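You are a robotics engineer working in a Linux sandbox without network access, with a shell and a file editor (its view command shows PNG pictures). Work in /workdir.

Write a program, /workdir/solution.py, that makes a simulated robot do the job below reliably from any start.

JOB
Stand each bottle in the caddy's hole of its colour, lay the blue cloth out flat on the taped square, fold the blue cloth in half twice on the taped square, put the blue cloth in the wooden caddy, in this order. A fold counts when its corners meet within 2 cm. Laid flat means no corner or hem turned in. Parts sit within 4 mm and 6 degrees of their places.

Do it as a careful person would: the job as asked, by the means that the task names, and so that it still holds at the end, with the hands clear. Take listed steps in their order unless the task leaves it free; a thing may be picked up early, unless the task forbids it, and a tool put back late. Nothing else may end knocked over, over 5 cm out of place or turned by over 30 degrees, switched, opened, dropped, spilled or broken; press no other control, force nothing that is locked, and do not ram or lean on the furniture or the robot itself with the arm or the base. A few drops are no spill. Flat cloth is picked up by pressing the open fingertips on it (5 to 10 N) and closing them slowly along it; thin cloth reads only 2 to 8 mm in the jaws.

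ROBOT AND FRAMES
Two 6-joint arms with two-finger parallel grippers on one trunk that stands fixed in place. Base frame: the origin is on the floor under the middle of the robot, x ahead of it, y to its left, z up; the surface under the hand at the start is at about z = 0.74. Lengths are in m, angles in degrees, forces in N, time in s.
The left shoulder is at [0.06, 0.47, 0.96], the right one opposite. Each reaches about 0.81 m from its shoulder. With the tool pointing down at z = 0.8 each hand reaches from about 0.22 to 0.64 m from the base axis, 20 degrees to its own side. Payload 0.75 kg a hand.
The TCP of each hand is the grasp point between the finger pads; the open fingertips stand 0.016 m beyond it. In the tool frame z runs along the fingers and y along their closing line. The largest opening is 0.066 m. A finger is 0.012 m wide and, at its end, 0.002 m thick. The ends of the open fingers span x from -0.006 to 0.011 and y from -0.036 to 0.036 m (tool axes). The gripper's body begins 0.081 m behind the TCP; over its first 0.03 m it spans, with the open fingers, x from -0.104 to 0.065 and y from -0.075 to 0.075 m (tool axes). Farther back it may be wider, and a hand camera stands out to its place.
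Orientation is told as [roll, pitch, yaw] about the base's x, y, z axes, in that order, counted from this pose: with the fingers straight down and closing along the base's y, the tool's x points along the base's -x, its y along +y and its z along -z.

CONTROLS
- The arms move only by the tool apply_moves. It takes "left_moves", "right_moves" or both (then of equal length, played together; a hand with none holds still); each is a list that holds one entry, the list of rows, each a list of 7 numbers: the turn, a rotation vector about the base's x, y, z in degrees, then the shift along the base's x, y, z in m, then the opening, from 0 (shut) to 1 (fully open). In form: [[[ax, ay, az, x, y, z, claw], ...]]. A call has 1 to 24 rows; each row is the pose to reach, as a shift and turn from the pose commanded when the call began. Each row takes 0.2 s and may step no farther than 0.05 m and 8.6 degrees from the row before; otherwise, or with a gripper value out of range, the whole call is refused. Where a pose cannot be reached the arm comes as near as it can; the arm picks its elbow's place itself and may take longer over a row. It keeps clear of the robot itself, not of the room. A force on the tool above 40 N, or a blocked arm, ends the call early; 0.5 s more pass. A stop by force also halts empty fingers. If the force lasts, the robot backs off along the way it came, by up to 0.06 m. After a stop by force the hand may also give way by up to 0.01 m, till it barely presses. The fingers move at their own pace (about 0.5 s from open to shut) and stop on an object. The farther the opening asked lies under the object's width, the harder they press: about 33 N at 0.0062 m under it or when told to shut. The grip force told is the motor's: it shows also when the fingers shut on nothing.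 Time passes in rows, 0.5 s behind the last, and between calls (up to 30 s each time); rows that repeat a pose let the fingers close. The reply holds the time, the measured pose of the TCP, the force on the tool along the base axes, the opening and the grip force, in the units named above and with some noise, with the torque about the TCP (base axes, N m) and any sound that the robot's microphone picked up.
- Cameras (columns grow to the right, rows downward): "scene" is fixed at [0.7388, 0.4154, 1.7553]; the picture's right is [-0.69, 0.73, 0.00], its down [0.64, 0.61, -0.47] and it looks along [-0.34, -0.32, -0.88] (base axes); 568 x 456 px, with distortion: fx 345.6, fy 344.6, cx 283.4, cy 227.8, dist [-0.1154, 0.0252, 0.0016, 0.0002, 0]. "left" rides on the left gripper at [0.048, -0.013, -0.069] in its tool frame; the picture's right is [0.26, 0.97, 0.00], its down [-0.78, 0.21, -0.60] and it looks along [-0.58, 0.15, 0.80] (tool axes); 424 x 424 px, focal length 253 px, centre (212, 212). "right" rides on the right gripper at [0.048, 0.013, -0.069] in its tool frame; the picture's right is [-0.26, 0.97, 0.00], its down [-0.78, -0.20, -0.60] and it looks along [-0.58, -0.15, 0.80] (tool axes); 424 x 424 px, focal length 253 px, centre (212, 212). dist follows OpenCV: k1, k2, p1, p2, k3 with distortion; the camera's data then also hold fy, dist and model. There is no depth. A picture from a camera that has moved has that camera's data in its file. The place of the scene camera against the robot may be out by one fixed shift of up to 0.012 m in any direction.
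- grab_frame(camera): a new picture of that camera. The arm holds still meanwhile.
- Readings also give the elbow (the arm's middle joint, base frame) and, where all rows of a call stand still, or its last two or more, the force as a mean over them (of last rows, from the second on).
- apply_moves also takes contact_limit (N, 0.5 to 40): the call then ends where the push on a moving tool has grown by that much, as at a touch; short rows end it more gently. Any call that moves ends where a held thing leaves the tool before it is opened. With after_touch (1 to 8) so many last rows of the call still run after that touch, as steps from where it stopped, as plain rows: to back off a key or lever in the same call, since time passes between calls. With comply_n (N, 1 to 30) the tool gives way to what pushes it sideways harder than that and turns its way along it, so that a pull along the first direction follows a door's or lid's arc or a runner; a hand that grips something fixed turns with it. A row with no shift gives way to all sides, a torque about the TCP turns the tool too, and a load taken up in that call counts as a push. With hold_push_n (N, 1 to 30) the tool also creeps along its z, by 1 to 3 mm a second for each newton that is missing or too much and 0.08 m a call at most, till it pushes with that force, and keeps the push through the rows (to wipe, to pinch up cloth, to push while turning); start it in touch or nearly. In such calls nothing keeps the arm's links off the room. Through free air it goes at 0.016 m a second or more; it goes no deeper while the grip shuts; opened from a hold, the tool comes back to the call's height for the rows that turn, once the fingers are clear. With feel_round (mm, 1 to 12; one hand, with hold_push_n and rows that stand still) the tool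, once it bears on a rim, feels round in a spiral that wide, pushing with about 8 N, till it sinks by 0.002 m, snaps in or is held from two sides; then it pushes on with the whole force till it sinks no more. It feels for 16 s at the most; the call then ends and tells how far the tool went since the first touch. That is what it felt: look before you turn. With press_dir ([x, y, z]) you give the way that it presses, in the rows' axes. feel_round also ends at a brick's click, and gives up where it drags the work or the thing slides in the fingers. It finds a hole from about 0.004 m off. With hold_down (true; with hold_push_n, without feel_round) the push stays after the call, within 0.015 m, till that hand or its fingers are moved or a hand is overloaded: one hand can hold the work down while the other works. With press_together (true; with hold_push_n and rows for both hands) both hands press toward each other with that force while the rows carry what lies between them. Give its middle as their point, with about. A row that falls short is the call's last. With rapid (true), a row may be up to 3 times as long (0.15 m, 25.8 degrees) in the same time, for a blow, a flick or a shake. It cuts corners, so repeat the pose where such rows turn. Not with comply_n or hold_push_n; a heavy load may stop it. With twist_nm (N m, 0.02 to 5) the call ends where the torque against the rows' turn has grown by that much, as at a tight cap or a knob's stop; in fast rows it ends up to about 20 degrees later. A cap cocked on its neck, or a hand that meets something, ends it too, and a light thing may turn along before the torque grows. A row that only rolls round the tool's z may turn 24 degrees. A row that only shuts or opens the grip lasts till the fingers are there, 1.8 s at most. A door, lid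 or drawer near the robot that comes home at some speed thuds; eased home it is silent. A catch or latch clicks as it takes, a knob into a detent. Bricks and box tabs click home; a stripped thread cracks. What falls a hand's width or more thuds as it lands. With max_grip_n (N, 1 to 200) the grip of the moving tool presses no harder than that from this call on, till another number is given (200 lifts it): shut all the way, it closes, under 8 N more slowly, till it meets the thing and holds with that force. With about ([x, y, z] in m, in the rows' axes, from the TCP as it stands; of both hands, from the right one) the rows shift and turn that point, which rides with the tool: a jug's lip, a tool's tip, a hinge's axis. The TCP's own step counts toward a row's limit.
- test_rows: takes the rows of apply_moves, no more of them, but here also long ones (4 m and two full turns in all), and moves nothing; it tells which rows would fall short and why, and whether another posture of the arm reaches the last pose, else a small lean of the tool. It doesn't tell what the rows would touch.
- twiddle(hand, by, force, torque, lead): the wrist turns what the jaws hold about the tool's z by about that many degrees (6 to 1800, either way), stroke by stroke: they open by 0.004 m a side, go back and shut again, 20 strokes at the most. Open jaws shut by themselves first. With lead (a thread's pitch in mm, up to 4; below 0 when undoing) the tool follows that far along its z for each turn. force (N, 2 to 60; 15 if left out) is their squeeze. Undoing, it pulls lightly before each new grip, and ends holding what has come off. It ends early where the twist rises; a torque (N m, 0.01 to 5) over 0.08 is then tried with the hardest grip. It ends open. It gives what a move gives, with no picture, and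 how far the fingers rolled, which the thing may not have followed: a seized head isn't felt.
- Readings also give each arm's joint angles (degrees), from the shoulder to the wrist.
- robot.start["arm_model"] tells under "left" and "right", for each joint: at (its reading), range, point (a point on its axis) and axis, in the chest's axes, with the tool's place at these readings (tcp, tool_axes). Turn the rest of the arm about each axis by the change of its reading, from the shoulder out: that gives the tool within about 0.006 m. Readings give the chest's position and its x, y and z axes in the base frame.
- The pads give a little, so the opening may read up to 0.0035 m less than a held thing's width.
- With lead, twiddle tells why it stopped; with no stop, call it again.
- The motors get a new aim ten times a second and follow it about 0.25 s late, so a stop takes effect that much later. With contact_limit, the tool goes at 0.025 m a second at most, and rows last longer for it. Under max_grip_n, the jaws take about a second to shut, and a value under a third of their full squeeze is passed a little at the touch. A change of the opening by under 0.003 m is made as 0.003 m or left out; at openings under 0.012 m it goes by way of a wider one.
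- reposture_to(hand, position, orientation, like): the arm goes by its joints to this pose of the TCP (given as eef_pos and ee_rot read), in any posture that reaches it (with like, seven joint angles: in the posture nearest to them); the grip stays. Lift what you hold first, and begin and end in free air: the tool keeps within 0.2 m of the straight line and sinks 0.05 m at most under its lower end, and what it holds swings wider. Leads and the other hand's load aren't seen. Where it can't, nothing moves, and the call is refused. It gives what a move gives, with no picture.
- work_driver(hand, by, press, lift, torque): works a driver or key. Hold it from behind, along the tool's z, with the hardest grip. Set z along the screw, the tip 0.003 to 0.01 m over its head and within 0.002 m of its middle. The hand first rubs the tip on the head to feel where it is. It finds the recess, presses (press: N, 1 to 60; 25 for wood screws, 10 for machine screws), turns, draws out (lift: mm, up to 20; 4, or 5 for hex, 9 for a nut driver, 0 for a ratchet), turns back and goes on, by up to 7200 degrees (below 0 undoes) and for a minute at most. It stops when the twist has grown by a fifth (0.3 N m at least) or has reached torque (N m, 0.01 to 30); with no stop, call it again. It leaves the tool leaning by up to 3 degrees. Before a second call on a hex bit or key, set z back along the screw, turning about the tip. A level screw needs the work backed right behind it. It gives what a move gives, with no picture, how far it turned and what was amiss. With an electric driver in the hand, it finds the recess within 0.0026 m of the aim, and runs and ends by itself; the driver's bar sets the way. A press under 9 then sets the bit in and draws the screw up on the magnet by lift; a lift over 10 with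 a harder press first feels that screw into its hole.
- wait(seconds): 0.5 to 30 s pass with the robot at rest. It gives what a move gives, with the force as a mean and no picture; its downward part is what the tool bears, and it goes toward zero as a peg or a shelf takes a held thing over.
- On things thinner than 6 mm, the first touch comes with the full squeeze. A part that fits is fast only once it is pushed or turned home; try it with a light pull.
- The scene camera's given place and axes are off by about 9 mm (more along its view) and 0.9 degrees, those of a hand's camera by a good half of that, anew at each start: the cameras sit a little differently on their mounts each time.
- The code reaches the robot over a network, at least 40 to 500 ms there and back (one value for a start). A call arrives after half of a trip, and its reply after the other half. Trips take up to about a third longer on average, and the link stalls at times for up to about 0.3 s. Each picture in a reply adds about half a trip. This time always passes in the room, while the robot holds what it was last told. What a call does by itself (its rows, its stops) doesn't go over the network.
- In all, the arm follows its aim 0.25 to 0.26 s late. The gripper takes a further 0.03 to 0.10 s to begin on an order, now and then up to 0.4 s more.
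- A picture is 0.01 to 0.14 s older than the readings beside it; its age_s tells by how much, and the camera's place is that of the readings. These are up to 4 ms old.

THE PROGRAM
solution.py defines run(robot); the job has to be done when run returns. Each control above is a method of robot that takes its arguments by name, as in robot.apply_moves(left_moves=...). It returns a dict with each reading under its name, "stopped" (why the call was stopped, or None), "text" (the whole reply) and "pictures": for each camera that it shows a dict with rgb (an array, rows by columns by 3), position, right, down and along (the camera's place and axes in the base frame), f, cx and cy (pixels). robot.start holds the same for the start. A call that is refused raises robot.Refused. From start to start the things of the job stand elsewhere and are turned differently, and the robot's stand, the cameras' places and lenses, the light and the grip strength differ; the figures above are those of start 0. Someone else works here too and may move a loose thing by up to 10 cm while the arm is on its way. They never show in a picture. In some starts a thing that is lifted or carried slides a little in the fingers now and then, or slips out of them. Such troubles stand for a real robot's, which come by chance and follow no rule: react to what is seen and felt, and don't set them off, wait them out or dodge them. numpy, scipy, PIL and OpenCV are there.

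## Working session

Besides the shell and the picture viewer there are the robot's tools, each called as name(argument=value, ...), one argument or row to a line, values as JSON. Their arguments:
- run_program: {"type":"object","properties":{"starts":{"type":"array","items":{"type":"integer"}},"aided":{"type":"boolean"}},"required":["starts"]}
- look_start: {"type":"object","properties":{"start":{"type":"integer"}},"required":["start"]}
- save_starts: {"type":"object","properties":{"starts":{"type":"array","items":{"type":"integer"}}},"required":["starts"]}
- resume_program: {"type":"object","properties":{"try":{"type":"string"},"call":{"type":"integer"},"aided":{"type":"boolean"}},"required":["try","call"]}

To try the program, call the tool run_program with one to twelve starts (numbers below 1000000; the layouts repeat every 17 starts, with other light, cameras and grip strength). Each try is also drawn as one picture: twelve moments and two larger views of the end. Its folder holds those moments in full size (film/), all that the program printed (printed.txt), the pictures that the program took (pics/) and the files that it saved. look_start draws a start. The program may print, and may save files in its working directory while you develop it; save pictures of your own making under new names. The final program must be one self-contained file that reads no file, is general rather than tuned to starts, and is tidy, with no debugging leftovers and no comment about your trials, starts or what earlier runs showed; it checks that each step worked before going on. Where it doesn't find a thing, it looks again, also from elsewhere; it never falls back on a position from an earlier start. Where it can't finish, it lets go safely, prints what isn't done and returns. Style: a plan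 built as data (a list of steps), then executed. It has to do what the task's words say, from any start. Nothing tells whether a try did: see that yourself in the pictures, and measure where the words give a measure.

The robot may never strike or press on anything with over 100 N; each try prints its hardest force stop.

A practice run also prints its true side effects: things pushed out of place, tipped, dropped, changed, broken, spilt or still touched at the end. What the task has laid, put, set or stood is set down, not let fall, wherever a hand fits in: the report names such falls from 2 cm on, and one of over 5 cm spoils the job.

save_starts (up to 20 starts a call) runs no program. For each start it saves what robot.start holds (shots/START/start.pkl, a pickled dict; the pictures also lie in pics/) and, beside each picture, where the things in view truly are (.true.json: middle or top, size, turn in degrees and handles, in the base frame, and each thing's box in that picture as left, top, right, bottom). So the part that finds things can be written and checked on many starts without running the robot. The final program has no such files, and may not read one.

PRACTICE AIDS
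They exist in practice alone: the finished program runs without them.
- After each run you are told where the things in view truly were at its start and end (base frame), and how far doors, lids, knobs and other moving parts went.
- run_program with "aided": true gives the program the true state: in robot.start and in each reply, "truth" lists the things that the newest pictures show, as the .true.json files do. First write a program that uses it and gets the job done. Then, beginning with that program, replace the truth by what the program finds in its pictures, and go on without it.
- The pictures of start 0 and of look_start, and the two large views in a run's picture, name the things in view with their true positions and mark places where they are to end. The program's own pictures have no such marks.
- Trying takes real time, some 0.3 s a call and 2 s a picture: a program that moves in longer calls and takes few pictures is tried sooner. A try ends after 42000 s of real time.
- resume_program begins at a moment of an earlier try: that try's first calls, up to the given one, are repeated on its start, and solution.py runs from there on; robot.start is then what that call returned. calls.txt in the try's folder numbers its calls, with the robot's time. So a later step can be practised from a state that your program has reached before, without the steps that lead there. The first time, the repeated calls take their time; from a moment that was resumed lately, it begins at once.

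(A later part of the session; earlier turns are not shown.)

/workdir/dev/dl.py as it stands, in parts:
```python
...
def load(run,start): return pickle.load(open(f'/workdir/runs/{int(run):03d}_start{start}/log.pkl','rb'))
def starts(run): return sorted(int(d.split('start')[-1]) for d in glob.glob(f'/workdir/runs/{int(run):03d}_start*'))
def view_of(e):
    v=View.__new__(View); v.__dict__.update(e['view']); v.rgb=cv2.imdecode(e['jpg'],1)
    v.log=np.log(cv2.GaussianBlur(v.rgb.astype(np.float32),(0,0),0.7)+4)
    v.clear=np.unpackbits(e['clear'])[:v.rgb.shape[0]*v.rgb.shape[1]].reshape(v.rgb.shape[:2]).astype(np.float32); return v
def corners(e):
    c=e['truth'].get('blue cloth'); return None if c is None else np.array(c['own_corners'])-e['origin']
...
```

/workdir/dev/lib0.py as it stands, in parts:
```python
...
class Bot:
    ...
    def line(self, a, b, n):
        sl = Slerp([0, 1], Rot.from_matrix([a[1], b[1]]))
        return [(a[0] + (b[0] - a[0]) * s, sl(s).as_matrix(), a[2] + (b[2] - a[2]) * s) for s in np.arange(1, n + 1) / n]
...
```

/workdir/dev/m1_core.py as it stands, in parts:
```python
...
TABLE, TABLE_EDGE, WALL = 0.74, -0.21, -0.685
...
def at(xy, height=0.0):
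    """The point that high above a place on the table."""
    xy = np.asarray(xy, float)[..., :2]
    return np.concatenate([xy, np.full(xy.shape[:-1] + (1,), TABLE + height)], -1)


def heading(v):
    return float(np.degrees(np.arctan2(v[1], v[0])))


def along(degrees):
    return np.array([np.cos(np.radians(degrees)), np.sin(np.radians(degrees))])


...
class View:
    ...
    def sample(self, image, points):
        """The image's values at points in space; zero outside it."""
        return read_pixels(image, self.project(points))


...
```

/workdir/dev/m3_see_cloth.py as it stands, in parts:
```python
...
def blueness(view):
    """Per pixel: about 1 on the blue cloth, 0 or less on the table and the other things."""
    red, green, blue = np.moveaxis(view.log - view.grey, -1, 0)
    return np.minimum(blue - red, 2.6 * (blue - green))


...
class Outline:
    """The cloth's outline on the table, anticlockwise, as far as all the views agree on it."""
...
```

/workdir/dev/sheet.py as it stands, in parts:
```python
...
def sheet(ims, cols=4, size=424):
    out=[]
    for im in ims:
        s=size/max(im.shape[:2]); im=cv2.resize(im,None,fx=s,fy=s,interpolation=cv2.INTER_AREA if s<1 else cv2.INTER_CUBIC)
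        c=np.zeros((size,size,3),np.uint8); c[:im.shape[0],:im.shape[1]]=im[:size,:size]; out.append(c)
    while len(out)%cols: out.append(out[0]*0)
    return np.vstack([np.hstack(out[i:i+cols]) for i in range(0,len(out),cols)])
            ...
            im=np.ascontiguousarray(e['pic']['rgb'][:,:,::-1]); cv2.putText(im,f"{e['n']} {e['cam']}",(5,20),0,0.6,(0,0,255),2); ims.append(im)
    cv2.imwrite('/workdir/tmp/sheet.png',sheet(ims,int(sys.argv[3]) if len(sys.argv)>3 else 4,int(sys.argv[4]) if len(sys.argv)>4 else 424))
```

View /workdir/runs/057_start205/film.png

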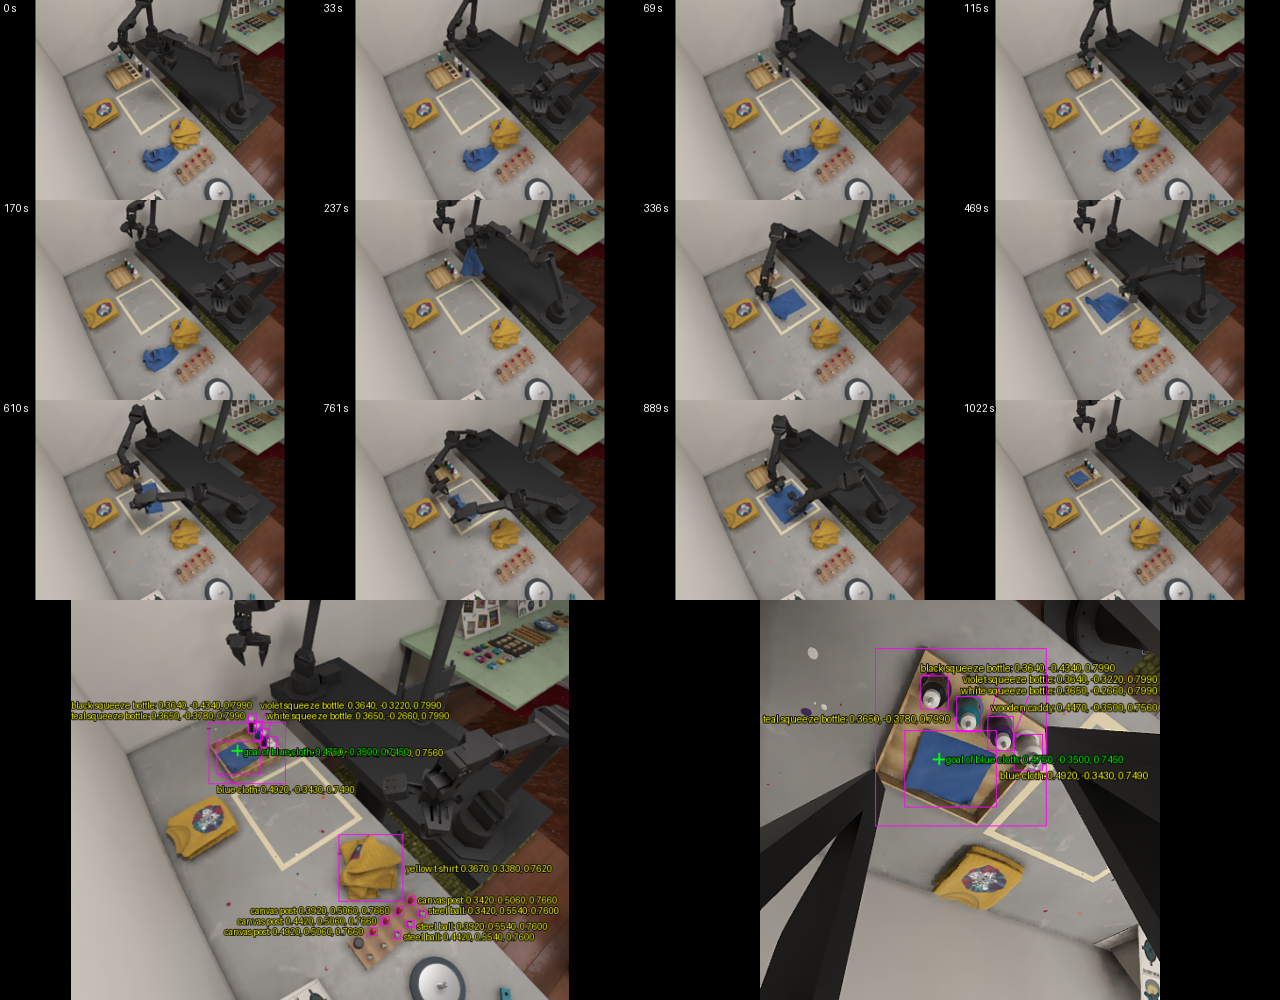

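```bash
cd /workdir/dev; cat dl.py; echo ------; cat t113.py; echo ------; cat t125.py; echo -----; cat devlog.py; echo ----; cat e19.py
```

```text
"""offline helpers: load logged views, make sheets"""
import pickle,sys,glob,os
os.chdir('/workdir/dev')
for _p in sorted(glob.glob('m[0-9]_*.py')): exec(compile(open(_p).read(),_p,'exec'))
from sheet import sheet
def say(*a):
    if VERBOSE: print(*a)
VERBOSE=bool(os.environ.get('V'))
np.set_printoptions(suppress=True,linewidth=200,precision=4)
def load(run,start): return pickle.load(open(f'/workdir/runs/{int(run):03d}_start{start}/log.pkl','rb'))
def starts(run): return sorted(int(d.split('start')[-1]) for d in glob.glob(f'/workdir/runs/{int(run):03d}_start*'))
def view_of(e):
    v=View.__new__(View); v.__dict__.update(e['view']); v.rgb=cv2.imdecode(e['jpg'],1)
    v.log=np.log(cv2.GaussianBlur(v.rgb.astype(np.float32),(0,0),0.7)+4)
    v.clear=np.unpackbits(e['clear'])[:v.rgb.shape[0]*v.rgb.shape[1]].reshape(v.rgb.shape[:2]).astype(np.float32); return v
def corners(e):
    c=e['truth'].get('blue cloth'); return None if c is None else np.array(c['own_corners'])-e['origin']
def plan_image(v,half=0.26,cell=0.0013,centre=(0,0),h=0.003):
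    g=np.arange(half,-half,-cell); P=at(np.stack(np.meshgrid(g+centre[0],g+centre[1],indexing='ij'),-1),h)
    return v.sample(v.rgb,P), (lambda p:(int((half+centre[1]-p[1])/cell),int((half+centre[0]-p[0])/cell)))
def draw(e,mode='raw',label='',marks=True):
    v=view_of(e); c=corners(e)
    if mode=='plan':
        im,px=plan_image(v); pts=[] if c is None else [px(v.hit(v.project(p),0.003)) for p in c]
    else:
        im=v.rgb; pts=[] if c is None else [tuple(int(x) for x in np.clip(v.project(p),-999,999)) for p in c]
    im=np.ascontiguousarray(im[...,::-1])
    if marks:
        for i,p in enumerate(pts): cv2.circle(im,p,3,[(0,0,255),(0,255,0),(0,255,255),(255,0,255)][i],1)
    if mode=='raw' and e['cam']!='scene': im=np.ascontiguousarray(im[::-1,::-1]) if False else im
    if mode=='zoom' and c is not None:
        m=np.mean(pts,0).astype(int); r=90 if e['cam']=='scene' else 150
        im=cv2.resize(cv2.getRectSubPix(im,(2*r,2*r),(float(m[0]),float(m[1]))),(400,400),interpolation=cv2.INTER_CUBIC)
    cv2.putText(im,f"{label} {e['n']} {e['tag']}",(4,22),0,0.7,(0,0,255),2); return im
def draw_outline(es,label='',half=0.26,cell=0.0013,centre=(0,0),o=None):
    vs=[view_of(e) for e in es]; o=o or Outline(vs); im,px=plan_image(vs[0],half,cell,centre); im=np.ascontiguousarray(im[...,::-1])
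    if len(vs)>1:
        im2=plan_image(vs[1],half,cell,centre)[0][...,::-1]; g=np.arange(half,-half,-cell); P=at(np.stack(np.meshgrid(g+centre[0],g+centre[1],indexing='ij'),-1))
        bad=vs[0].sample(vs[0].clear,P)<0.99; im[bad]=im2[bad]
    if o.found:
        for p,t in zip(o.points[::2],o.true_edge[::2]): cv2.circle(im,px(p),0,(255,255,255) if t else (0,0,255))
        for v in o.vertices:
            cv2.line(im,px(v.place),px(v.place+0.015*v.outward),(0,255,255),1); cv2.putText(im,f"{v.angle:.0f}/{v.unlike_corner:.1f}",px(v.place+0.03*v.outward+[0,0.03]),0,0.42,(0,255,255),1)
    c=corners(es[0])
    if c is not None:
        for i,p in enumerate(c): cv2.circle(im,px(p),3,[(0,0,255),(0,255,0),(0,160,255),(255,0,255)][i],1)
    cv2.putText(im,f"{label} {es[0]['n']} {es[0]['tag']}",(4,18),0,0.6,(0,0,255),2); return im
def save(ims,cols,size,name='sheet'): cv2.imwrite(f'/workdir/tmp/{name}.png',sheet(ims,cols,size))
if __name__=='__main__':
    # dl.py RUN starts|all tag[:mode],tag[:mode] cols size
    run=sys.argv[1]; ss=starts(run) if sys.argv[2]=='all' else sys.argv[2].split(','); ims=[]
    for s in ss:
        L=load(run,s)
        for t in sys.argv[3].split(','):
            t,_,mode=t.partition(':'); es=[e for e in L if t=='all' or e['tag']==t or (t.endswith('*') and e['tag'].startswith(t[:-1]))]
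            ims+=[draw(e,mode or 'raw',f's{s}') for e in es] or [np.zeros((9,9,3),np.uint8)]
    save(ims,int(sys.argv[4]),int(sys.argv[5]))
------
from dl import *
from scipy.spatial.distance import pdist
import re
rows=[]
for r in sys.argv[1].split(','):
  for s in starts(r):
    L=load(r,s); txt=open(f'/workdir/runs/{int(r):03d}_start{s}/out.txt').read()
    ks=[i for i,e in enumerate(L) if e['tag']=='surveyl']; f1=[int(x) for x in re.findall(r'\[(\d+) t=[\d.]+\] FOLD 1',txt)]
    for n in [int(x) for x in re.findall(r'\[(\d+) t=[\d.]+\] FOLD 2',txt)]:
        k0=[i for i in ks if L[i]['n']<=max(m for m in f1 if m<n)][-1]; kh=[i for i in ks if L[i]['n']<=n][-1]; k1=[i for i in ks if L[i]['n']>n]
        if not k1: continue
        k1=k1[0]; C=corners(L[k1])
        if pdist(C).max()>0.09: continue
        O=lambda k:Outline([view_of(L[k]),view_of(L[k+1])])
        f,h,o=O(k0),O(kh),O(k1); J=lambda A:str(np.round(np.array(A)*1000).astype(int).tolist()).replace(', ',',')
        ex=o.sides-f.sides[::-1]/2
        low=[e for e in L[k1:k1+4] if e['tag']=='lowr']; flaw=round(o.flaw(3,view_of(low[0]))*1000) if low else None
        rows.append((round(pdist(C).max()*1000),round(pdist(C[:,:2]).max()*1000),r,s,n,'z',round((C[:,2].max()-TABLE)*1000),flaw,'half',J(h.sides-f.sides/[2,1]),J([h.gaps.max()]),round(h.area/h.sides.prod(),3),'| q',J(ex),J(o.gaps),round(o.area/o.sides.prod(),3),'area',round(o.area/f.area*400,1),round(o.skew)))
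for x in sorted(rows): print(*x)
------
from dl import *
R=[]
for run in sys.argv[1].split(','):
  for s in starts(run):
    L=load(run,s); flat=CLOTH
    for a,b in zip(L,L[1:]):
        if 'surveyr' in (a['tag'],b['tag']) and 'surveyl' in (a['tag'],b['tag']):
            T=corners(b)
            if T is not None and np.sort(cdist(T,T).ravel())[4]>0.23 and b['truth']['blue cloth'].get('lies_open',0)>0.93: fl=(a,b)
        if {a['tag'],b['tag']}=={'end','end2'}:
            T=corners(b)
            if T[:,1].max()>-0.2: continue
            flat=Outline([view_of(x) for x in fl]).sides
            o=Outline([view_of(a),view_of(b)],(0.043,-0.35),0.2,CADDY_FLOOR+LAYER)
            if not o.found: continue
            ex=np.sort(o.sides)-np.sort(flat/2)
            R.append((round(cdist(T,T).max()*1000),run,s,b['n'],(ex*1000).round(1).tolist(),round(o.area/o.sides.prod(),3),(o.gaps*1000).round().astype(int).tolist(),((T[:,2]-TABLE)*1000).round().astype(int).tolist()))
for r in sorted(R): print(*r)
-----
# ---------------------------------------------------------------- development harness (not in the final program)
import os, pickle, re, time, traceback
np.set_printoptions(suppress=True, linewidth=200, precision=4)
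START = int((re.findall(r"start(\d+)", os.getcwd()) or [0])[-1])
OUT = open("out.txt", "w") if "runs" in os.getcwd() else None
SPY = None
TUNE = dict(pics=False, low=False)

def close_up(cloth, corner, tag):
    hand, yaw = ("left", -45) if tag == "corner" else ("right", -100)
    cloth.rig.move(leg(**{hand: to(at(corner + 0.012 * along(yaw), 0.09), tool(yaw), 1.0)}), leg(**{hand: to()}))
    cloth.rig.look(hand, tag)

def say(*a):
    print(f"[{SPY.n} t={SPY.t}]" if SPY else "", *a, file=OUT, flush=True)

class Spy:
    def __init__(self, robot):
        global SPY
        SPY = self
        self.robot, self.start, self.Refused = robot, robot.start, robot.Refused
        self.n, self.t, self.truth, self.log, self.calls, self.tag = 0, 0, robot.start.get("truth"), [], [], ""
        self.last, self.origin, self.known, self.rig = robot.start, np.array([0.432, 0, 0]), {}, None
        self.note(robot.start)
    def note(self, r):
        if "left_eef_pos" in r: self.last, self.t = r, r["t"]
        for x in r.get("truth") or []:
            self.known[x["name"] + (" top" if "top" in x else "")] = x
            if x["name"] == "taped square": self.origin = np.array([*x["top"][:2], 0])
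    def __getattr__(self, name):
        def call(**k):
            r = getattr(self.robot, name)(**k)
            self.n += 1
            self.note(r)
            self.calls.append((name, k, {a: b for a, b in r.items() if a != "pictures"}))
            if r.get("stopped"): say("STOPPED", r["stopped"])
            extra = [l for l in r.get("text", "").split("\n") if name != "grab_frame" and l and not l.startswith(("t:", "left_", "right_", "chest", "left joints", "right joints"))]
            if extra: say("   ", extra)
            return r
        return call
    def cloth(self):
        c = self.known.get("blue cloth")
        return None if c is None else np.array(c["own_corners"]) - self.origin
    def save(self):
        pickle.dump(self.log, open("log.pkl", "wb"))
        pickle.dump(dict(start=self.start, calls=self.calls), open("calls.pkl", "wb"))

_look = Rig.look
def logged_look(self, camera, tag=""):
    view = _look(self, camera)
    if SPY:
        SPY.rig = self
        state = {k: v for k, v in view.__dict__.items() if k in ("p", "R", "focal", "centre", "lens", "tool")}
        SPY.log.append(dict(n=SPY.n, t=SPY.t, cam=camera, tag=tag or SPY.tag, jpg=cv2.imencode(".jpg", view.rgb, [cv2.IMWRITE_JPEG_QUALITY, 96, cv2.IMWRITE_JPEG_SAMPLING_FACTOR, cv2.IMWRITE_JPEG_SAMPLING_FACTOR_444])[1], view=state, clear=np.packbits(view.clear > 0.5),
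                            truth=dict(SPY.known), origin=SPY.origin, hands={h: (*a.pose(), a.opening) for h, a in self.arms.items()},
                            cal=(self.calibration.errors, self.calibration.evidence, self.calibration.information.astype(np.float64), self.calibration.rough_stand)))
    return view
Rig.look = logged_look

def show(rig, tag, *hands):
    for h in hands or HANDS:
        a = rig.arms[h]; p, R = a.pose()
        say(tag, h, "p", p, "miss mm", np.round((p - a.aim[0]) * 1000, 1), "deg", round(turn_between(R, a.aim[1]), 1), "F", a.force, "op", a.opening)

def truth_of(colour, place):
    x = SPY.known.get(colour + " squeeze bottle")
    return None if x is None or place is None else (np.round((place - (np.array(x["centre"]) - SPY.origin)[:2]) * 1000, 1).tolist(), round(x["centre"][2] - 0.794, 4), x["tilt"])

def report_bottles(b):
    c = SPY.known.get("wooden caddy")
    say("BOTTLES caddy", np.round(b.caddy.middle, 4), round(b.caddy.yaw, 1), "".join(k[0] for k in b.caddy.colours), "true", c and np.array(c["centre"]) - SPY.origin - [0.0825, 0, 0], "stood", {k: truth_of(k, b.caddy.hole(k)) for k in b.stood}, "loose", {k: truth_of(k, p) for k, p in b.loose.items()})

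def cloth_mm():
    C = SPY.cloth()
    return None if C is None else np.round((C - at([0, 0])) * 1000).astype(int).tolist()

def report_cloth(o):
    SPY.log[-1]["tag"], SPY.log[-2]["tag"] = "surveyr", "surveyl"
    say("SURVEY open", SPY.known.get("blue cloth", {}).get("lies_open"), cloth_mm(), "area", round(o.area / 0.265 ** 2, 2), o.found and [np.round(np.array(x) * k).astype(int).tolist() for x, k in zip((o.sides, o.skew, o.gaps), (1000, 1, 1000))])

def report_corners(o, views, flaws):
    C, out = SPY.cloth(), []
    for k in range(4):
        apex, outward = o.apex(k)
        i = int(np.argmin(np.linalg.norm(C[:, :2] - o.box[k], axis=1))) if C is not None else 0
        out.append(dict(flaw=round(flaws[k] * 1000), blunt=round(-o.depth(apex) * 1000), **({} if C is None else dict(back=round(float((apex - C[i, :2]) @ outward) * 1000), z=round((C[i, 2] - TABLE) * 1000)))))
    say("CORNERS", *(tuple(x.values()) for x in out))

def report_hold(pinch):
    C = SPY.cloth()
    say("   hold", pinch.hand, "op", round(pinch.arm.opening * 1000, 1), "grip", pinch.arm.grip, "corners at", None if C is None else np.round(np.linalg.norm(C - pinch.arm.pose()[0], axis=1) * 1000).astype(int).tolist())

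def harness(body):
    def run(robot):
        spy = Spy(robot)
        t = time.time()
        try:
            body(spy)
        except Exception:
            say(traceback.format_exc()); print("EXCEPTION")
        finally:
            say("real seconds", round(time.time() - t)); spy.save()
    return run

def resumed(robot, folder, call):
    """A rig and its parts as they were at that call of an earlier try."""
    old = pickle.load(open(f"/workdir/runs/{folder}/calls.pkl", "rb"))
    log = [e for e in pickle.load(open(f"/workdir/runs/{folder}/log.pkl", "rb")) if e["n"] <= call]
    robot.start = old["start"]
    robot.known, robot.origin = dict(log[-1]["truth"]), log[-1]["origin"]
    rig = Rig(robot)
    cache = f"/workdir/tmp/cal_{folder}.pkl"
    cal = log[-1].get("cal") or (pickle.load(open(cache, "rb")) if os.path.exists(cache) else None)
    c = rig.calibration
    rig.square_found = True
    if cal:
        c.errors, c.evidence, c.information, c.rough_stand = cal
    else:
        c.rough_stand = np.r_[-robot.origin[:2], 0]
        for hand, arm in rig.arms.items():
            rig.calibrate_mount(arm, View(old["start"]["pictures"][hand]))
    reply = robot.wait(seconds=0.5)
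    for arm in rig.arms.values():
        arm.read(reply); arm.resume(); arm.claw = min(1.0, arm.opening / JAW)
        if cal: arm.mount_known, arm.calibrations = True, 3
    if not cal:
        rig.get_bearings()
        pickle.dump((c.errors, c.evidence, c.information, c.rough_stand), open(cache, "wb"))
    bottles = Bottles(rig)
    bottles.caddy = Caddy((np.array(robot.known["wooden caddy"]["centre"]) - robot.origin)[:2] - [0.0825, 0], 0.0, ["black", "teal", "violet", "white"])
    bottles.stood = set(COLOURS)
    return rig, bottles, Cloth(rig, bottles)

def spread_of(C=None):
    C = SPY.cloth() if C is None else C
    D = cdist(C, C) * 1000
    return np.round(D[np.triu_indices(4, 1)]).astype(int).tolist()
----
@harness
def run(robot):
    t0 = time.time()
    TUNE.update(pics=True)
    rig, mishaps = Rig(robot), (Trouble, robot.Refused)
    plan = make_plan(rig)
    cloth = plan[2].is_done.__self__
    left = lambda: 7600 - (time.time() - t0)
    # near the end only finish a fold that is under way
    going = lambda: left() > 300 or (left() > -700 and cloth.seen.found and (cloth.is_flat() or cloth.is_halved() or cloth.is_quartered()))
    if execute(plan[:2], mishaps, lambda: left() > 0):
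        return
    while left() > 1500:
        if execute(plan[2:6], mishaps, going):
            break
        say("AGAIN")
        if os.environ.get("V"):
            break
    rig.rest()
```

```bash
cd /workdir/dev; grep -n "^def tool" -A12 m1_core.py; grep -n "^class View" -A75 m1_core.py; tail -60 ../runs/057_start205/calls.txt; ls ../runs/056_start129 ../runs/055_start116
```

```text
97:def tool(yaw=0.0, lean=0.0, roll=0.0):
98-    """Fingers down and closing across the heading yaw, their tips swung forward by lean."""
99-    return Rotation.from_euler("xyz", [roll, -lean, yaw], degrees=True).as_matrix() @ POINTING_DOWN
100-
101-
102-def swing_from(a, b):
103-    """The shortest turn (a rotation vector) that takes the direction a to b."""
104-    axis = np.cross(a, b)
105-    return unit(axis) * np.arctan2(np.linalg.norm(axis), a @ b)
106-
107-
108-def swing_and_yaw(R):
109-    """A hand's axes as a tilt (a rotation vector) of the upright hand with some heading."""
126:class View:
127-    """A picture with its camera's place p and axes R."""
128-
129-    def __init__(self, picture):
130-        self.rgb = np.ascontiguousarray(picture["rgb"][..., :3])
131-        self.p = np.array(picture["position"], float)
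132-        axes = np.array([picture["right"], picture["down"], picture["along"]], float)
133-        self.R = Rotation.from_matrix(axes.T).as_matrix()
134-        self.focal = np.array([picture["f"], picture.get("fy", picture["f"])], float)
135-        self.centre = np.array([picture["cx"], picture["cy"]], float) - 0.5
136-        self.lens = None if picture.get("dist") is None else np.array(picture["dist"], float)
137-        self.log = np.log(cv2.GaussianBlur(self.rgb.astype(np.float32), (0, 0), 0.7) + 4)
138-        self.clear = np.ones(self.rgb.shape[:2], np.float32)
139-
140-    @cached_property
141-    def grey(self):
142-        """The colour of the bare table, as a logarithm."""
143-        pixels = np.stack(np.meshgrid(*[np.arange(2, size, 5.0) for size in self.rgb.shape[1::-1]]), -1).reshape(-1, 2)
144-        places, shades = self.hit(pixels), read_pixels(self.log, pixels)
145-        bare = ((read_pixels(self.clear, pixels) > 0.99) & (np.ptp(shades, axis=1) < 0.4)
146-                & (places[:, 0] > -SQUARE_HALF[0] - 0.03) & (np.linalg.norm(places - self.p * [1, 1, 0] - TABLE * UP, axis=1) < 0.4))
147-        return np.median(shades[bare], 0) if bare.sum() > 50 else np.full(3, np.median(shades))
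148-
149-    def project(self, points):
150-        local = (np.asarray(points, float) - self.p) @ self.R
151-        xy = local[..., :2] / np.maximum(local[..., 2:], 1e-3)
152-        if self.lens is not None:
153-            k1, k2, p1, p2, k3 = self.lens
154-            x, y = xy[..., 0], xy[..., 1]
155-            r2 = np.minimum(x * x + y * y, 2.0)
156-            k = 1 + r2 * (k1 + r2 * (k2 + r2 * k3))
157-            xy = np.stack([x * k + 2 * p1 * x * y + p2 * (r2 + 2 * x * x),
158-                           y * k + p1 * (r2 + 2 * y * y) + 2 * p2 * x * y], -1)
159-        return xy * self.focal + self.centre
160-
161-    def rays(self, pixels):
162-        xy = (np.asarray(pixels, float) - self.centre) / self.focal
163-        if self.lens is not None:
164-            xy = cv2.undistortPoints(xy.reshape(-1, 1, 2), np.eye(3), self.lens).reshape(xy.shape)
165-        return np.concatenate([xy, np.ones_like(xy[..., :1])], -1) @ self.R.T
166-
167-    def hit(self, pixels, height=0.0):
168-        """Where the pixels' rays meet the level that high above the table."""
169-        rays = self.rays(pixels)
170-        return self.p + rays * ((TABLE + height - self.p[2]) / np.minimum(rays[..., 2:], -1e-3))
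171-
172-    def sample(self, image, points):
173-        """The image's values at points in space; zero outside it."""
174-        return read_pixels(image, self.project(points))
175-
176-
177-def read_pixels(image, pixels):
178-    flat = np.clip(pixels, -9, 9999).astype(np.float32).reshape(-1, 2)
179-    grid = np.resize(flat, (-(-len(flat) // 1024), 1024, 2))
180-    values = cv2.remap(image, grid, None, cv2.INTER_LINEAR).reshape((-1,) + image.shape[2:])
181-    return values[:len(flat)].reshape(pixels.shape[:-1] + image.shape[2:])
182-
183-
184-def edge_offsets(profiles, offsets):
185-    """Where each profile rises most steeply, and how steeply."""
186-    slope = np.maximum(gaussian_filter1d(profiles, 1.5, axis=-1, order=1, mode="nearest"), 0)
187-    peak = slope.max(-1, keepdims=True)
188-    near = np.abs(np.arange(slope.shape[-1]) - slope.argmax(-1)[..., None]) <= 6
189-    weight = np.maximum(slope - 0.5 * peak, 0) * near + 1e-9
190-    return (weight * offsets).sum(-1) / weight.sum(-1), peak[..., 0]
191-
192-
193-def fit_line(points):
194-    """The line (nx, ny, c) with nx x + ny y + c = 0 through most of the points."""
195-    points = np.asarray(points, np.float32)
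196-    dx, dy, x, y = cv2.fitLine(points, cv2.DIST_L1, 0, 1e-5, 1e-4).ravel().astype(float)
197-    return np.array([-dy, dx, dy * x - dx * y])
198-
199-
200-def crossing(a, b):
201-    point = np.cross(a, b)
519 901.0 s apply_moves
520 906.8 s apply_moves
521 908.2 s apply_moves
522 910.7 s apply_moves
523 913.4 s apply_moves
524 913.5 s grab_frame
525 913.9 s grab_frame
526 916.8 s apply_moves
527 916.9 s grab_frame
528 917.2 s grab_frame
529 919.8 s apply_moves
530 922.6 s apply_moves
531 926.6 s apply_moves
532 926.8 s grab_frame
533 928.6 s apply_moves
534 930.1 s apply_moves
535 931.5 s apply_moves
536 933.0 s apply_moves
537 934.0 s apply_moves
538 935.2 s apply_moves
539 937.3 s apply_moves
540 938.9 s apply_moves
541 940.2 s apply_moves
542 943.1 s apply_moves
543 950.0 s apply_moves
544 952.3 s apply_moves
545 953.6 s apply_moves
546 958.3 s apply_moves
547 963.9 s apply_moves
548 965.1 s apply_moves
549 967.6 s apply_moves
550 973.1 s apply_moves
551 974.4 s apply_moves
552 974.5 s grab_frame
553 974.8 s grab_frame
554 977.2 s apply_moves
555 979.8 s apply_moves
556 980.0 s grab_frame
557 982.0 s apply_moves
558 982.1 s grab_frame
559 986.3 s apply_moves
560 986.5 s grab_frame
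561 988.8 s apply_moves
562 990.3 s apply_moves
563 991.7 s apply_moves
564 992.6 s apply_moves
565 993.9 s apply_moves
566 995.1 s apply_moves
567 996.8 s apply_moves
568 998.7 s apply_moves
569 999.7 s apply_moves
570 1003.6 s apply_moves
571 1007.5 s apply_moves
572 1010.0 s apply_moves
573 1012.9 s apply_moves
574 1013.0 s grab_frame
575 1018.5 s apply_moves
576 1019.6 s apply_moves
577 1019.8 s grab_frame
578 1022.2 s apply_moves
../runs/055_start116:
calls.pkl
calls.txt
film.png
log.pkl
out.txt
printed.txt
solution.py

../runs/056_start129:
calls.pkl
calls.txt
film.png
log.pkl
out.txt
printed.txt
solution.py
```

```bash
cd /workdir/dev; time python3 t113.py 055,056 2>&1 | cut -c1-200; python3 t125.py 055,056,051 | cut -c1-160
```

```text
8 8 056 133 495 z 6 None half [-1,2] [14] 0.944 | q [6,2] [5,8,7,6] 0.953 area 105.9 -5
9 9 055 117 227 z 8 8 half [-1,2] [9] 0.965 | q [5,-1] [4,7,6,4] 0.965 area 102.8 -8
10 8 056 136 498 z 7 None half [0,2] [9] 0.967 | q [6,1] [4,9,7,7] 0.947 area 101.5 -6
11 10 056 125 226 z 4 None half [0,0] [7] 0.975 | q [4,2] [4,6,8,6] 0.958 area 103.5 -6
12 10 056 134 242 z 12 None half [1,0] [8] 0.968 | q [6,1] [5,9,6,6] 0.956 area 104.0 -6
12 11 055 119 239 z 8 7 half [0,2] [8] 0.964 | q [3,1] [3,6,6,7] 0.966 area 102.7 -15
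12 12 055 115 229 z 4 4 half [1,2] [10] 0.962 | q [7,2] [5,8,7,7] 0.953 area 103.7 -6
13 12 055 115 542 z 10 10 half [3,1] [9] 0.959 | q [3,3] [5,10,5,7] 0.958 area 104.5 -13
15 10 055 121 495 z 14 14 half [1,2] [8] 0.965 | q [6,4] [4,9,8,8] 0.946 area 105.6 -4
15 12 055 121 306 z 12 10 half [1,-1] [9] 0.967 | q [5,1] [7,9,6,6] 0.946 area 103.1 -8
15 15 055 118 429 z 4 8 half [3,0] [9] 0.957 | q [4,3] [6,8,7,8] 0.957 area 104.4 -11
15 15 056 131 283 z 6 None half [0,1] [8] 0.974 | q [6,0] [9,9,7,3] 0.955 area 103.1 -6
16 12 056 128 228 z 14 None half [0,0] [11] 0.968 | q [7,0] [5,9,7,5] 0.954 area 103.4 -5
16 15 055 114 272 z 12 10 half [0,1] [8] 0.971 | q [5,3] [3,10,8,4] 0.953 area 105.2 -6
16 16 056 129 622 z 12 None half [1,2] [11] 0.958 | q [5,3] [4,8,8,6] 0.952 area 105.0 -5
17 14 055 130 438 z 11 7 half [1,2] [5] 0.968 | q [6,4] [4,10,10,6] 0.953 area 104.9 -1
17 16 056 137 382 z 9 None half [0,3] [8] 0.959 | q [6,-1] [7,9,7,6] 0.96 area 103.5 -5
17 17 055 124 606 z 5 6 half [0,1] [8] 0.971 | q [3,2] [5,7,6,6] 0.957 area 101.5 -16
18 18 055 130 278 z 9 9 half [0,0] [6] 0.973 | q [5,1] [3,8,9,6] 0.962 area 103.4 0
18 18 056 126 414 z 5 None half [2,2] [9] 0.967 | q [5,10] [4,11,11,7] 0.935 area 106.9 -2
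18 18 056 129 352 z 6 None half [-1,4] [8] 0.97 | q [6,1] [4,8,8,6] 0.958 area 104.7 -6
19 12 055 120 601 z 17 14 half [1,2] [9] 0.969 | q [10,1] [6,9,8,8] 0.949 area 106.2 -4
19 19 055 117 674 z 3 3 half [1,-2] [9] 0.963 | q [6,2] [8,9,7,4] 0.956 area 105.5 -3
22 19 055 124 422 z 12 8 half [0,1] [6] 0.976 | q [8,4] [9,11,8,3] 0.941 area 106.5 -9
23 19 056 128 366 z 13 None half [0,2] [9] 0.975 | q [9,3] [9,12,9,8] 0.934 area 105.9 -3
24 24 056 127 281 z 3 None half [1,3] [11] 0.961 | q [5,4] [6,9,8,9] 0.941 area 104.7 -4
25 15 056 129 215 z 21 None half [-1,2] [12] 0.953 | q [8,5] [7,11,8,3] 0.939 area 107.0 -2
25 23 055 116 216 z 13 9 half [1,1] [11] 0.965 | q [10,6] [10,11,9,10] 0.918 area 107.7 -8
25 24 056 132 203 z 7 None half [1,1] [6] 0.974 | q [15,2] [16,10,9,12] 0.913 area 106.9 -2
25 24 056 136 337 z 11 None half [1,3] [10] 0.961 | q [9,4] [12,9,7,11] 0.935 area 105.5 -11
29 29 055 116 641 z 6 17 half [-1,3] [9] 0.97 | q [11,1] [18,7,8,15] 0.92 area 104.5 -14
30 22 055 116 456 z 22 14 half [1,0] [8] 0.969 | q [6,7] [12,14,5,7] 0.93 area 106.7 -8
30 29 056 135 230 z 8 None half [0,2] [9] 0.968 | q [2,6] [9,7,9,11] 0.94 area 103.3 -16
31 31 055 120 429 z 11 10 half [0,3] [9] 0.966 | q [5,11] [6,11,12,10] 0.919 area 107.3 -7
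33 33 055 117 487 z 3 12 half [0,1] [10] 0.972 | q [6,11] [6,10,14,9] 0.92 area 108.3 -5
33 33 056 133 288 z 5 None half [2,3] [11] 0.96 | q [7,3] [16,8,8,8] 0.911 area 102.8 -7
50 50 056 132 307 z 5 None half [1,1] [8] 0.969 | q [14,14] [17,10,26,29] 0.859 area 108.2 -3
57 57 056 135 422 z 13 None half [0,1] [9] 0.971 | q [19,26] [8,22,34,31] 0.807 area 114.0 12
9 055 117 286 [1.8, 2.0] 0.96 [7, 7, 4, 2] [6, 11, 9, 7]
11 056 133 543 [3.0, -0.1] 0.956 [7, 9, 4, 2] [6, 6, 10, 13]
11 056 136 548 [0.6, 4.3] 0.961 [8, 5, 4, 2] [13, 6, 6, 15]
12 055 117 732 [1.3, 0.2] 0.951 [12, 12, 3, 3] [7, 8, 11, 6]
12 055 130 334 [6.0, -0.4] 0.931 [13, 11, 5, 4] [16, 9, 7, 6]
12 055 130 496 [4.0, 0.2] 0.952 [11, 7, 3, 3] [17, 9, 7, 6]
12 056 125 275 [2.2, 1.3] 0.963 [6, 5, 6, 3] [6, 12, 10, 9]
13 051 103 289 [3.4, -2.1] 0.953 [8, 14, 4, 2] [17, 17, 6, 7]
13 051 109 309 [-0.0, 2.1] 0.951 [8, 4, 3, 3] [6, 14, 13, 10]
13 055 115 285 [0.7, 10.2] 0.903 [23, 9, 6, 4] [6, 11, 9, 7]
13 055 119 306 [0.5, 2.9] 0.951 [7, 11, 3, 3] [6, 14, 12, 10]
13 056 131 336 [0.3, 5.9] 0.933 [11, 4, 2, 8] [6, 14, 11, 10]
13 056 134 291 [3.5, 0.5] 0.942 [8, 11, 5, 4] [19, 13, 9, 6]
14 051 113 502 [0.4, -1.1] 0.956 [11, 11, 4, 2] [17, 6, 7, 15]
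15 051 103 569 [1.1, -1.0] 0.95 [7, 11, 4, 2] [19, 19, 6, 7]
15 055 114 326 [3.5, 2.0] 0.953 [11, 5, 5, 2] [18, 6, 6, 9]
15 055 121 555 [1.9, 0.6] 0.956 [7, 4, 3, 13] [21, 6, 7, 12]
15 056 128 279 [2.5, -1.3] 0.952 [8, 10, 3, 3] [19, 18, 9, 6]
16 055 115 607 [4.8, 1.0] 0.938 [9, 12, 4, 3] [11, 12, 16, 6]
16 055 118 484 [1.7, 4.5] 0.929 [12, 17, 9, 2] [9, 6, 6, 6]
16 055 121 362 [0.8, 0.8] 0.96 [8, 7, 4, 2] [9, 7, 6, 18]
16 056 137 433 [0.9, 3.2] 0.952 [10, 5, 5, 2] [13, 6, 8, 12]
17 051 113 261 [-0.5, 4.9] 0.949 [5, 13, 5, 9] [13, 18, 6, 8]
17 056 129 401 [4.4, 1.1] 0.957 [5, 6, 7, 2] [6, 12, 10, 6]
18 056 127 330 [4.7, 1.7] 0.94 [11, 11, 7, 2] [10, 7, 6, 6]
18 056 129 672 [5.3, 1.9] 0.946 [9, 6, 6, 4] [9, 10, 19, 6]
19 051 108 445 [2.2, -1.0] 0.951 [8, 11, 6, 2] [17, 17, 18, 15]
21 055 124 674 [10.1, 1.9] 0.926 [10, 9, 8, 5] [11, 6, 6, 12]
25 051 105 776 [5.4, 2.4] 0.919 [4, 15, 12, 10] [6, 16, 6, 15]
26 051 104 502 [9.6, 2.3] 0.904 [12, 21, 9, 4] [9, 10, 19, 8]
32 051 100 679 [5.2, 2.9] 0.915 [17, 7, 10, 11] [14, 16, 6, 24]
38 051 105 585 [11.6, 9.5] 0.889 [12, 19, 19, 7] [9, 11, 11, 20]
45 051 107 627 [12.2, 16.4] 0.881 [12, 22, 19, 7] [6, 18, 11, 10]
45 051 107 636 [13.4, 16.7] 0.878 [14, 23, 20, 7] [6, 18, 11, 10]
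real	0m5.208s
user	0m4.250s
sys	0m1.113s
```

```bash
cd /workdir/dev; cat > t130.py <<'E'
from dl import *
L=load(56,129)
for e in L:
    if e['tag'] in('lowl','lowr','surveyl','surveyr','end','end2') :
        v=view_of(e); print(e['n'],e['tag'],np.round(v.p-[0,0,TABLE],3),np.round(v.R[:,2],2), None if corners(e) is None else np.round((corners(e)-[0,0,TABLE])*1000).astype(int).tolist())
E
python3 t130.py | head -40; grep -n "POINTING_DOWN =" m1_core.py
```

```text
107 surveyl [-0.092  0.27   0.429] [ 0.15 -0.7  -0.69] [[203, 346, 1], [228, 231, 1], [221, 345, 58], [96, 386, 1]]
108 surveyr [-0.097 -0.272  0.431] [ 0.16  0.7  -0.7 ] [[203, 346, 1], [228, 231, 1], [221, 345, 58], [96, 386, 1]]
126 surveyl [-0.092  0.268  0.43 ] [ 0.15 -0.7  -0.7 ] [[81, 67, 1], [28, 4, 1], [76, 98, 41], [-2, 92, 7]]
127 surveyr [-0.091 -0.27   0.433] [ 0.16  0.7  -0.69] [[81, 67, 1], [28, 4, 1], [76, 98, 41], [-2, 92, 7]]
162 surveyl [-0.093  0.27   0.434] [ 0.16 -0.7  -0.69] [[-163, -4, 1], [37, -173, 1], [16, -17, 1], [25, 160, 3]]
163 surveyr [-0.093 -0.27   0.432] [ 0.16  0.7  -0.69] [[-163, -4, 1], [37, -173, 1], [16, -17, 1], [25, 160, 3]]
186 surveyl [-0.093  0.267  0.434] [ 0.15 -0.71 -0.69] [[143, -136, 2], [-129, -155, 9], [-145, 96, 1], [132, 108, 1]]
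187 surveyr [-0.094 -0.271  0.431] [ 0.16  0.71 -0.69] [[143, -136, 2], [-129, -155, 9], [-145, 96, 1], [132, 108, 1]]
189 lowl [-0.01   0.138  0.114] [ 0.15 -0.99  0.01] [[143, -136, 2], [-129, -155, 9], [-145, 96, 1], [132, 108, 1]]
190 lowr [-0.017 -0.181  0.116] [0.16 0.99 0.01] [[143, -136, 2], [-129, -155, 9], [-145, 96, 1], [132, 108, 1]]
210 surveyl [-0.09   0.269  0.431] [ 0.14 -0.71 -0.69] [[-157, -115, 1], [-156, -113, 9], [-69, 125, 2], [-66, 119, 1]]
211 surveyr [-0.094 -0.272  0.432] [ 0.16  0.7  -0.69] [[-157, -115, 1], [-156, -113, 9], [-69, 125, 2], [-66, 119, 1]]
213 lowl [-0.066  0.141  0.117] [ 0.16 -0.99  0.01] [[-157, -115, 1], [-156, -113, 9], [-69, 125, 2], [-66, 119, 1]]
214 lowr [-0.062 -0.178  0.116] [0.17 0.99 0.  ] [[-157, -115, 1], [-156, -113, 9], [-69, 125, 2], [-66, 119, 1]]
243 surveyl [-0.092  0.27   0.43 ] [ 0.15 -0.7  -0.69] [[-108, 76, 2], [-95, 72, 21], [-101, 70, 1], [-108, 65, 1]]
244 surveyr [-0.093 -0.27   0.434] [ 0.16  0.69 -0.7 ] [[-108, 76, 2], [-95, 72, 21], [-101, 70, 1], [-108, 65, 1]]
264 surveyl [-0.092  0.268  0.432] [ 0.15 -0.71 -0.69] [[56, -27, 4], [65, -30, 17], [119, -49, 9], [55, -37, 1]]
265 surveyr [-0.091 -0.269  0.432] [ 0.16  0.7  -0.69] [[56, -27, 4], [65, -30, 17], [119, -49, 9], [55, -37, 1]]
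298 surveyl [-0.094  0.268  0.432] [ 0.15 -0.7  -0.69] [[2, 10, 1], [53, -185, 17], [-119, -11, 1], [71, 179, 5]]
299 surveyr [-0.093 -0.27   0.431] [ 0.16  0.7  -0.7 ] [[2, 10, 1], [53, -185, 17], [-119, -11, 1], [71, 179, 5]]
322 surveyl [-0.093  0.265  0.431] [ 0.15 -0.71 -0.69] [[-122, 126, 1], [-124, -146, 1], [127, -138, 1], [126, 128, 3]]
323 surveyr [-0.096 -0.269  0.433] [ 0.16  0.71 -0.69] [[-122, 126, 1], [-124, -146, 1], [127, -138, 1], [126, 128, 3]]
325 lowl [-0.012  0.157  0.116] [ 0.15 -0.99  0.  ] [[-122, 126, 1], [-124, -146, 1], [127, -138, 1], [126, 128, 3]]
326 lowr [-0.013 -0.167  0.114] [0.16 0.99 0.  ] [[-122, 126, 1], [-124, -146, 1], [127, -138, 1], [126, 128, 3]]
347 surveyl [-0.093  0.268  0.435] [ 0.14 -0.71 -0.69] [[-61, 122, 8], [-165, -129, 2], [-164, -127, 1], [-61, 127, 8]]
348 surveyr [-0.09  -0.272  0.432] [ 0.16  0.71 -0.69] [[-61, 122, 8], [-165, -129, 2], [-164, -127, 1], [-61, 127, 8]]
350 lowl [-0.069  0.138  0.116] [ 0.15 -0.99  0.01] [[-61, 122, 8], [-165, -129, 2], [-164, -127, 1], [-61, 127, 8]]
351 lowr [-0.073 -0.184  0.114] [ 0.16  0.99 -0.  ] [[-61, 122, 8], [-165, -129, 2], [-164, -127, 1], [-61, 127, 8]]
377 surveyl [-0.091  0.269  0.428] [ 0.14 -0.7  -0.7 ] [[-90, 71, 1], [-103, 72, 6], [-108, 70, 5], [-100, 72, 2]]
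378 surveyr [-0.094 -0.271  0.434] [ 0.16  0.69 -0.7 ] [[-90, 71, 1], [-103, 72, 6], [-108, 70, 5], [-100, 72, 2]]
398 end2 [ 0.06  -0.239  0.357] [-0.15 -0.59 -0.79] [[115, -277, 6], [104, -267, 12], [104, -264, 10], [112, -269, 6]]
401 end [ 0.032 -0.453  0.352] [ 0.15  0.57 -0.81] [[115, -277, 6], [104, -267, 12], [104, -264, 10], [112, -269, 6]]
403 surveyl [-0.091  0.27   0.432] [ 0.15 -0.7  -0.69] [[115, -277, 6], [104, -267, 12], [104, -264, 10], [112, -269, 6]]
404 surveyr [-0.094 -0.273  0.436] [ 0.16  0.7  -0.69] [[115, -277, 6], [104, -267, 12], [104, -264, 10], [112, -269, 6]]
424 surveyl [-0.09   0.267  0.431] [ 0.15 -0.7  -0.69] [[37, 6, 1], [67, -3, 3], [73, -1, 3], [79, 0, 1]]
425 surveyr [-0.093 -0.27   0.433] [ 0.16  0.7  -0.69] [[37, 6, 1], [67, -3, 3], [73, -1, 3], [79, 0, 1]]
445 surveyl [-0.088  0.27   0.432] [ 0.15 -0.7  -0.7 ] [[31, -56, 1], [11, -127, 14], [-23, -144, 12], [-25, -101, 1]]
446 surveyr [-0.091 -0.269  0.432] [ 0.16  0.7  -0.7 ] [[31, -56, 1], [11, -127, 14], [-23, -144, 12], [-25, -101, 1]]
480 surveyl [-0.094  0.268  0.429] [ 0.15 -0.7  -0.69] [[-23, 12, 1], [52, 201, 1], [-111, 17, 4], [91, -137, 1]]
481 surveyr [-0.095 -0.271  0.432] [ 0.16  0.7  -0.69] [[-23, 12, 1], [52, 201, 1], [-111, 17, 4], [91, -137, 1]]
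30:POINTING_DOWN = np.diag([-1.0, 1.0, -1.0])
```

```bash
cd /workdir/dev; cat > t131.py <<'E'
from dl import *
from scipy.spatial.distance import pdist
ims=[];rows=[]
for r in (41,51,55,56):
  for s in starts(r):
    try: L=load(r,s)
    except Exception: continue
    for k,e in enumerate(L):
        if e['tag']!='lowr': continue
        C=corners(e)
        if C is None or pdist(C).max()>0.06: continue
        j=max(i for i in range(k) if L[i]['tag']=='surveyl')
        o=Outline([view_of(L[j]),view_of(L[j+1])]); v=view_of(e)
        apex,out=o.apex(3)
        S=np.arange(-0.02,0.06,0.0002); Z=np.arange(0.045,-0.005,-0.0002)
        P=np.zeros((len(Z),len(S),3)); P[...,:2]=apex-S[None,:,None]*out; P[...,2]=TABLE+Z[:,None]
        im=np.ascontiguousarray(v.sample(v.rgb,P)[...,::-1]); b=v.sample(blueness(v),P)>0.27
        im=np.clip(im*1.4,0,255).astype(np.uint8)
        im[cv2.morphologyEx(b.astype(np.uint8),cv2.MORPH_GRADIENT,np.ones((2,2),np.uint8))>0]=(255,255,255)
        for c in C:
            ray=c-v.p; n=np.r_[along(heading(out)+90),0]; t=((at(apex)-v.p)@n)/(ray@n); q=v.p+t*ray
            cv2.circle(im,(int((((apex-q[:2])@out)+0.02)/0.0002),int((0.045-q[2]+TABLE)/0.0002)),4,(0,0,255),1)
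        for z in (0,0.01,0.02): cv2.line(im,(0,int((0.045-z)/0.0002)),(30,int((0.045-z)/0.0002)),(0,255,0))
        cv2.line(im,(100,0),(100,250),(0,255,0))
        cv2.putText(im,f"{r}/{s}/{e['n']} d{pdist(C).max()*1000:.0f} z{(C[:,2].max()-TABLE)*1000:.0f}",(4,22),0,0.7,(0,0,255),2)
        rows.append((pdist(C).max(),im))
rows.sort(key=lambda x:x[0]); ims=[x[1] for x in rows]; print(len(ims))
while len(ims)%5: ims.append(np.zeros_like(ims[0]))
cv2.imwrite('/workdir/tmp/sheet.png',cv2.resize(np.vstack([np.hstack(ims[i:i+5]) for i in range(0,len(ims),5)]),None,fx=0.75,fy=0.75,interpolation=cv2.INTER_AREA))
E
python3 t131.py; grep -n "def hand_shape" -A22 m1_core.py; grep -n "244 \|245 " ../runs/056_start129/calls.txt
```

```text
22
114:def hand_shape(p, R, opening=JAW):
115-    """Points on the fingers, the camera, the body and the wrist of a hand."""
116-    fingers = [(x * (0.0085 + 0.15 * h), y * (opening / 2 + thick), h) for h in np.arange(0, 0.09, 0.02)
117-               for x in (-1, 1) for y in (-1, 1) for thick in (0, 0.003 + 0.5 * h)]
118-    camera = product((0.03, 0.05, 0.07), (-0.03, 0, 0.03), (0.068,))
119-    body = product(np.linspace(-0.108, 0.061, 7), np.linspace(-0.075, 0.075, 7), (0.097, 0.127))
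120-    wrist = product((-0.05, 0, 0.05), (-0.05, 0, 0.05), (0.16, 0.19, 0.22, 0.25))
121-    return p + (np.array([*fingers, *camera, *body, *wrist]) * [1, 1, -1]) @ R.T
122-
123-
124-# ---------------------------------------------------------------- cameras
125-
126-class View:
127-    """A picture with its camera's place p and axes R."""
128-
129-    def __init__(self, picture):
130-        self.rgb = np.ascontiguousarray(picture["rgb"][..., :3])
131-        self.p = np.array(picture["position"], float)
132-        axes = np.array([picture["right"], picture["down"], picture["along"]], float)
133-        self.R = Rotation.from_matrix(axes.T).as_matrix()
134-        self.focal = np.array([picture["f"], picture.get("fy", picture["f"])], float)
135-        self.centre = np.array([picture["cx"], picture["cy"]], float) - 0.5
136-        self.lens = None if picture.get("dist") is None else np.array(picture["dist"], float)
244:244 429.7 s grab_frame
245:245 432.7 s apply_moves
```

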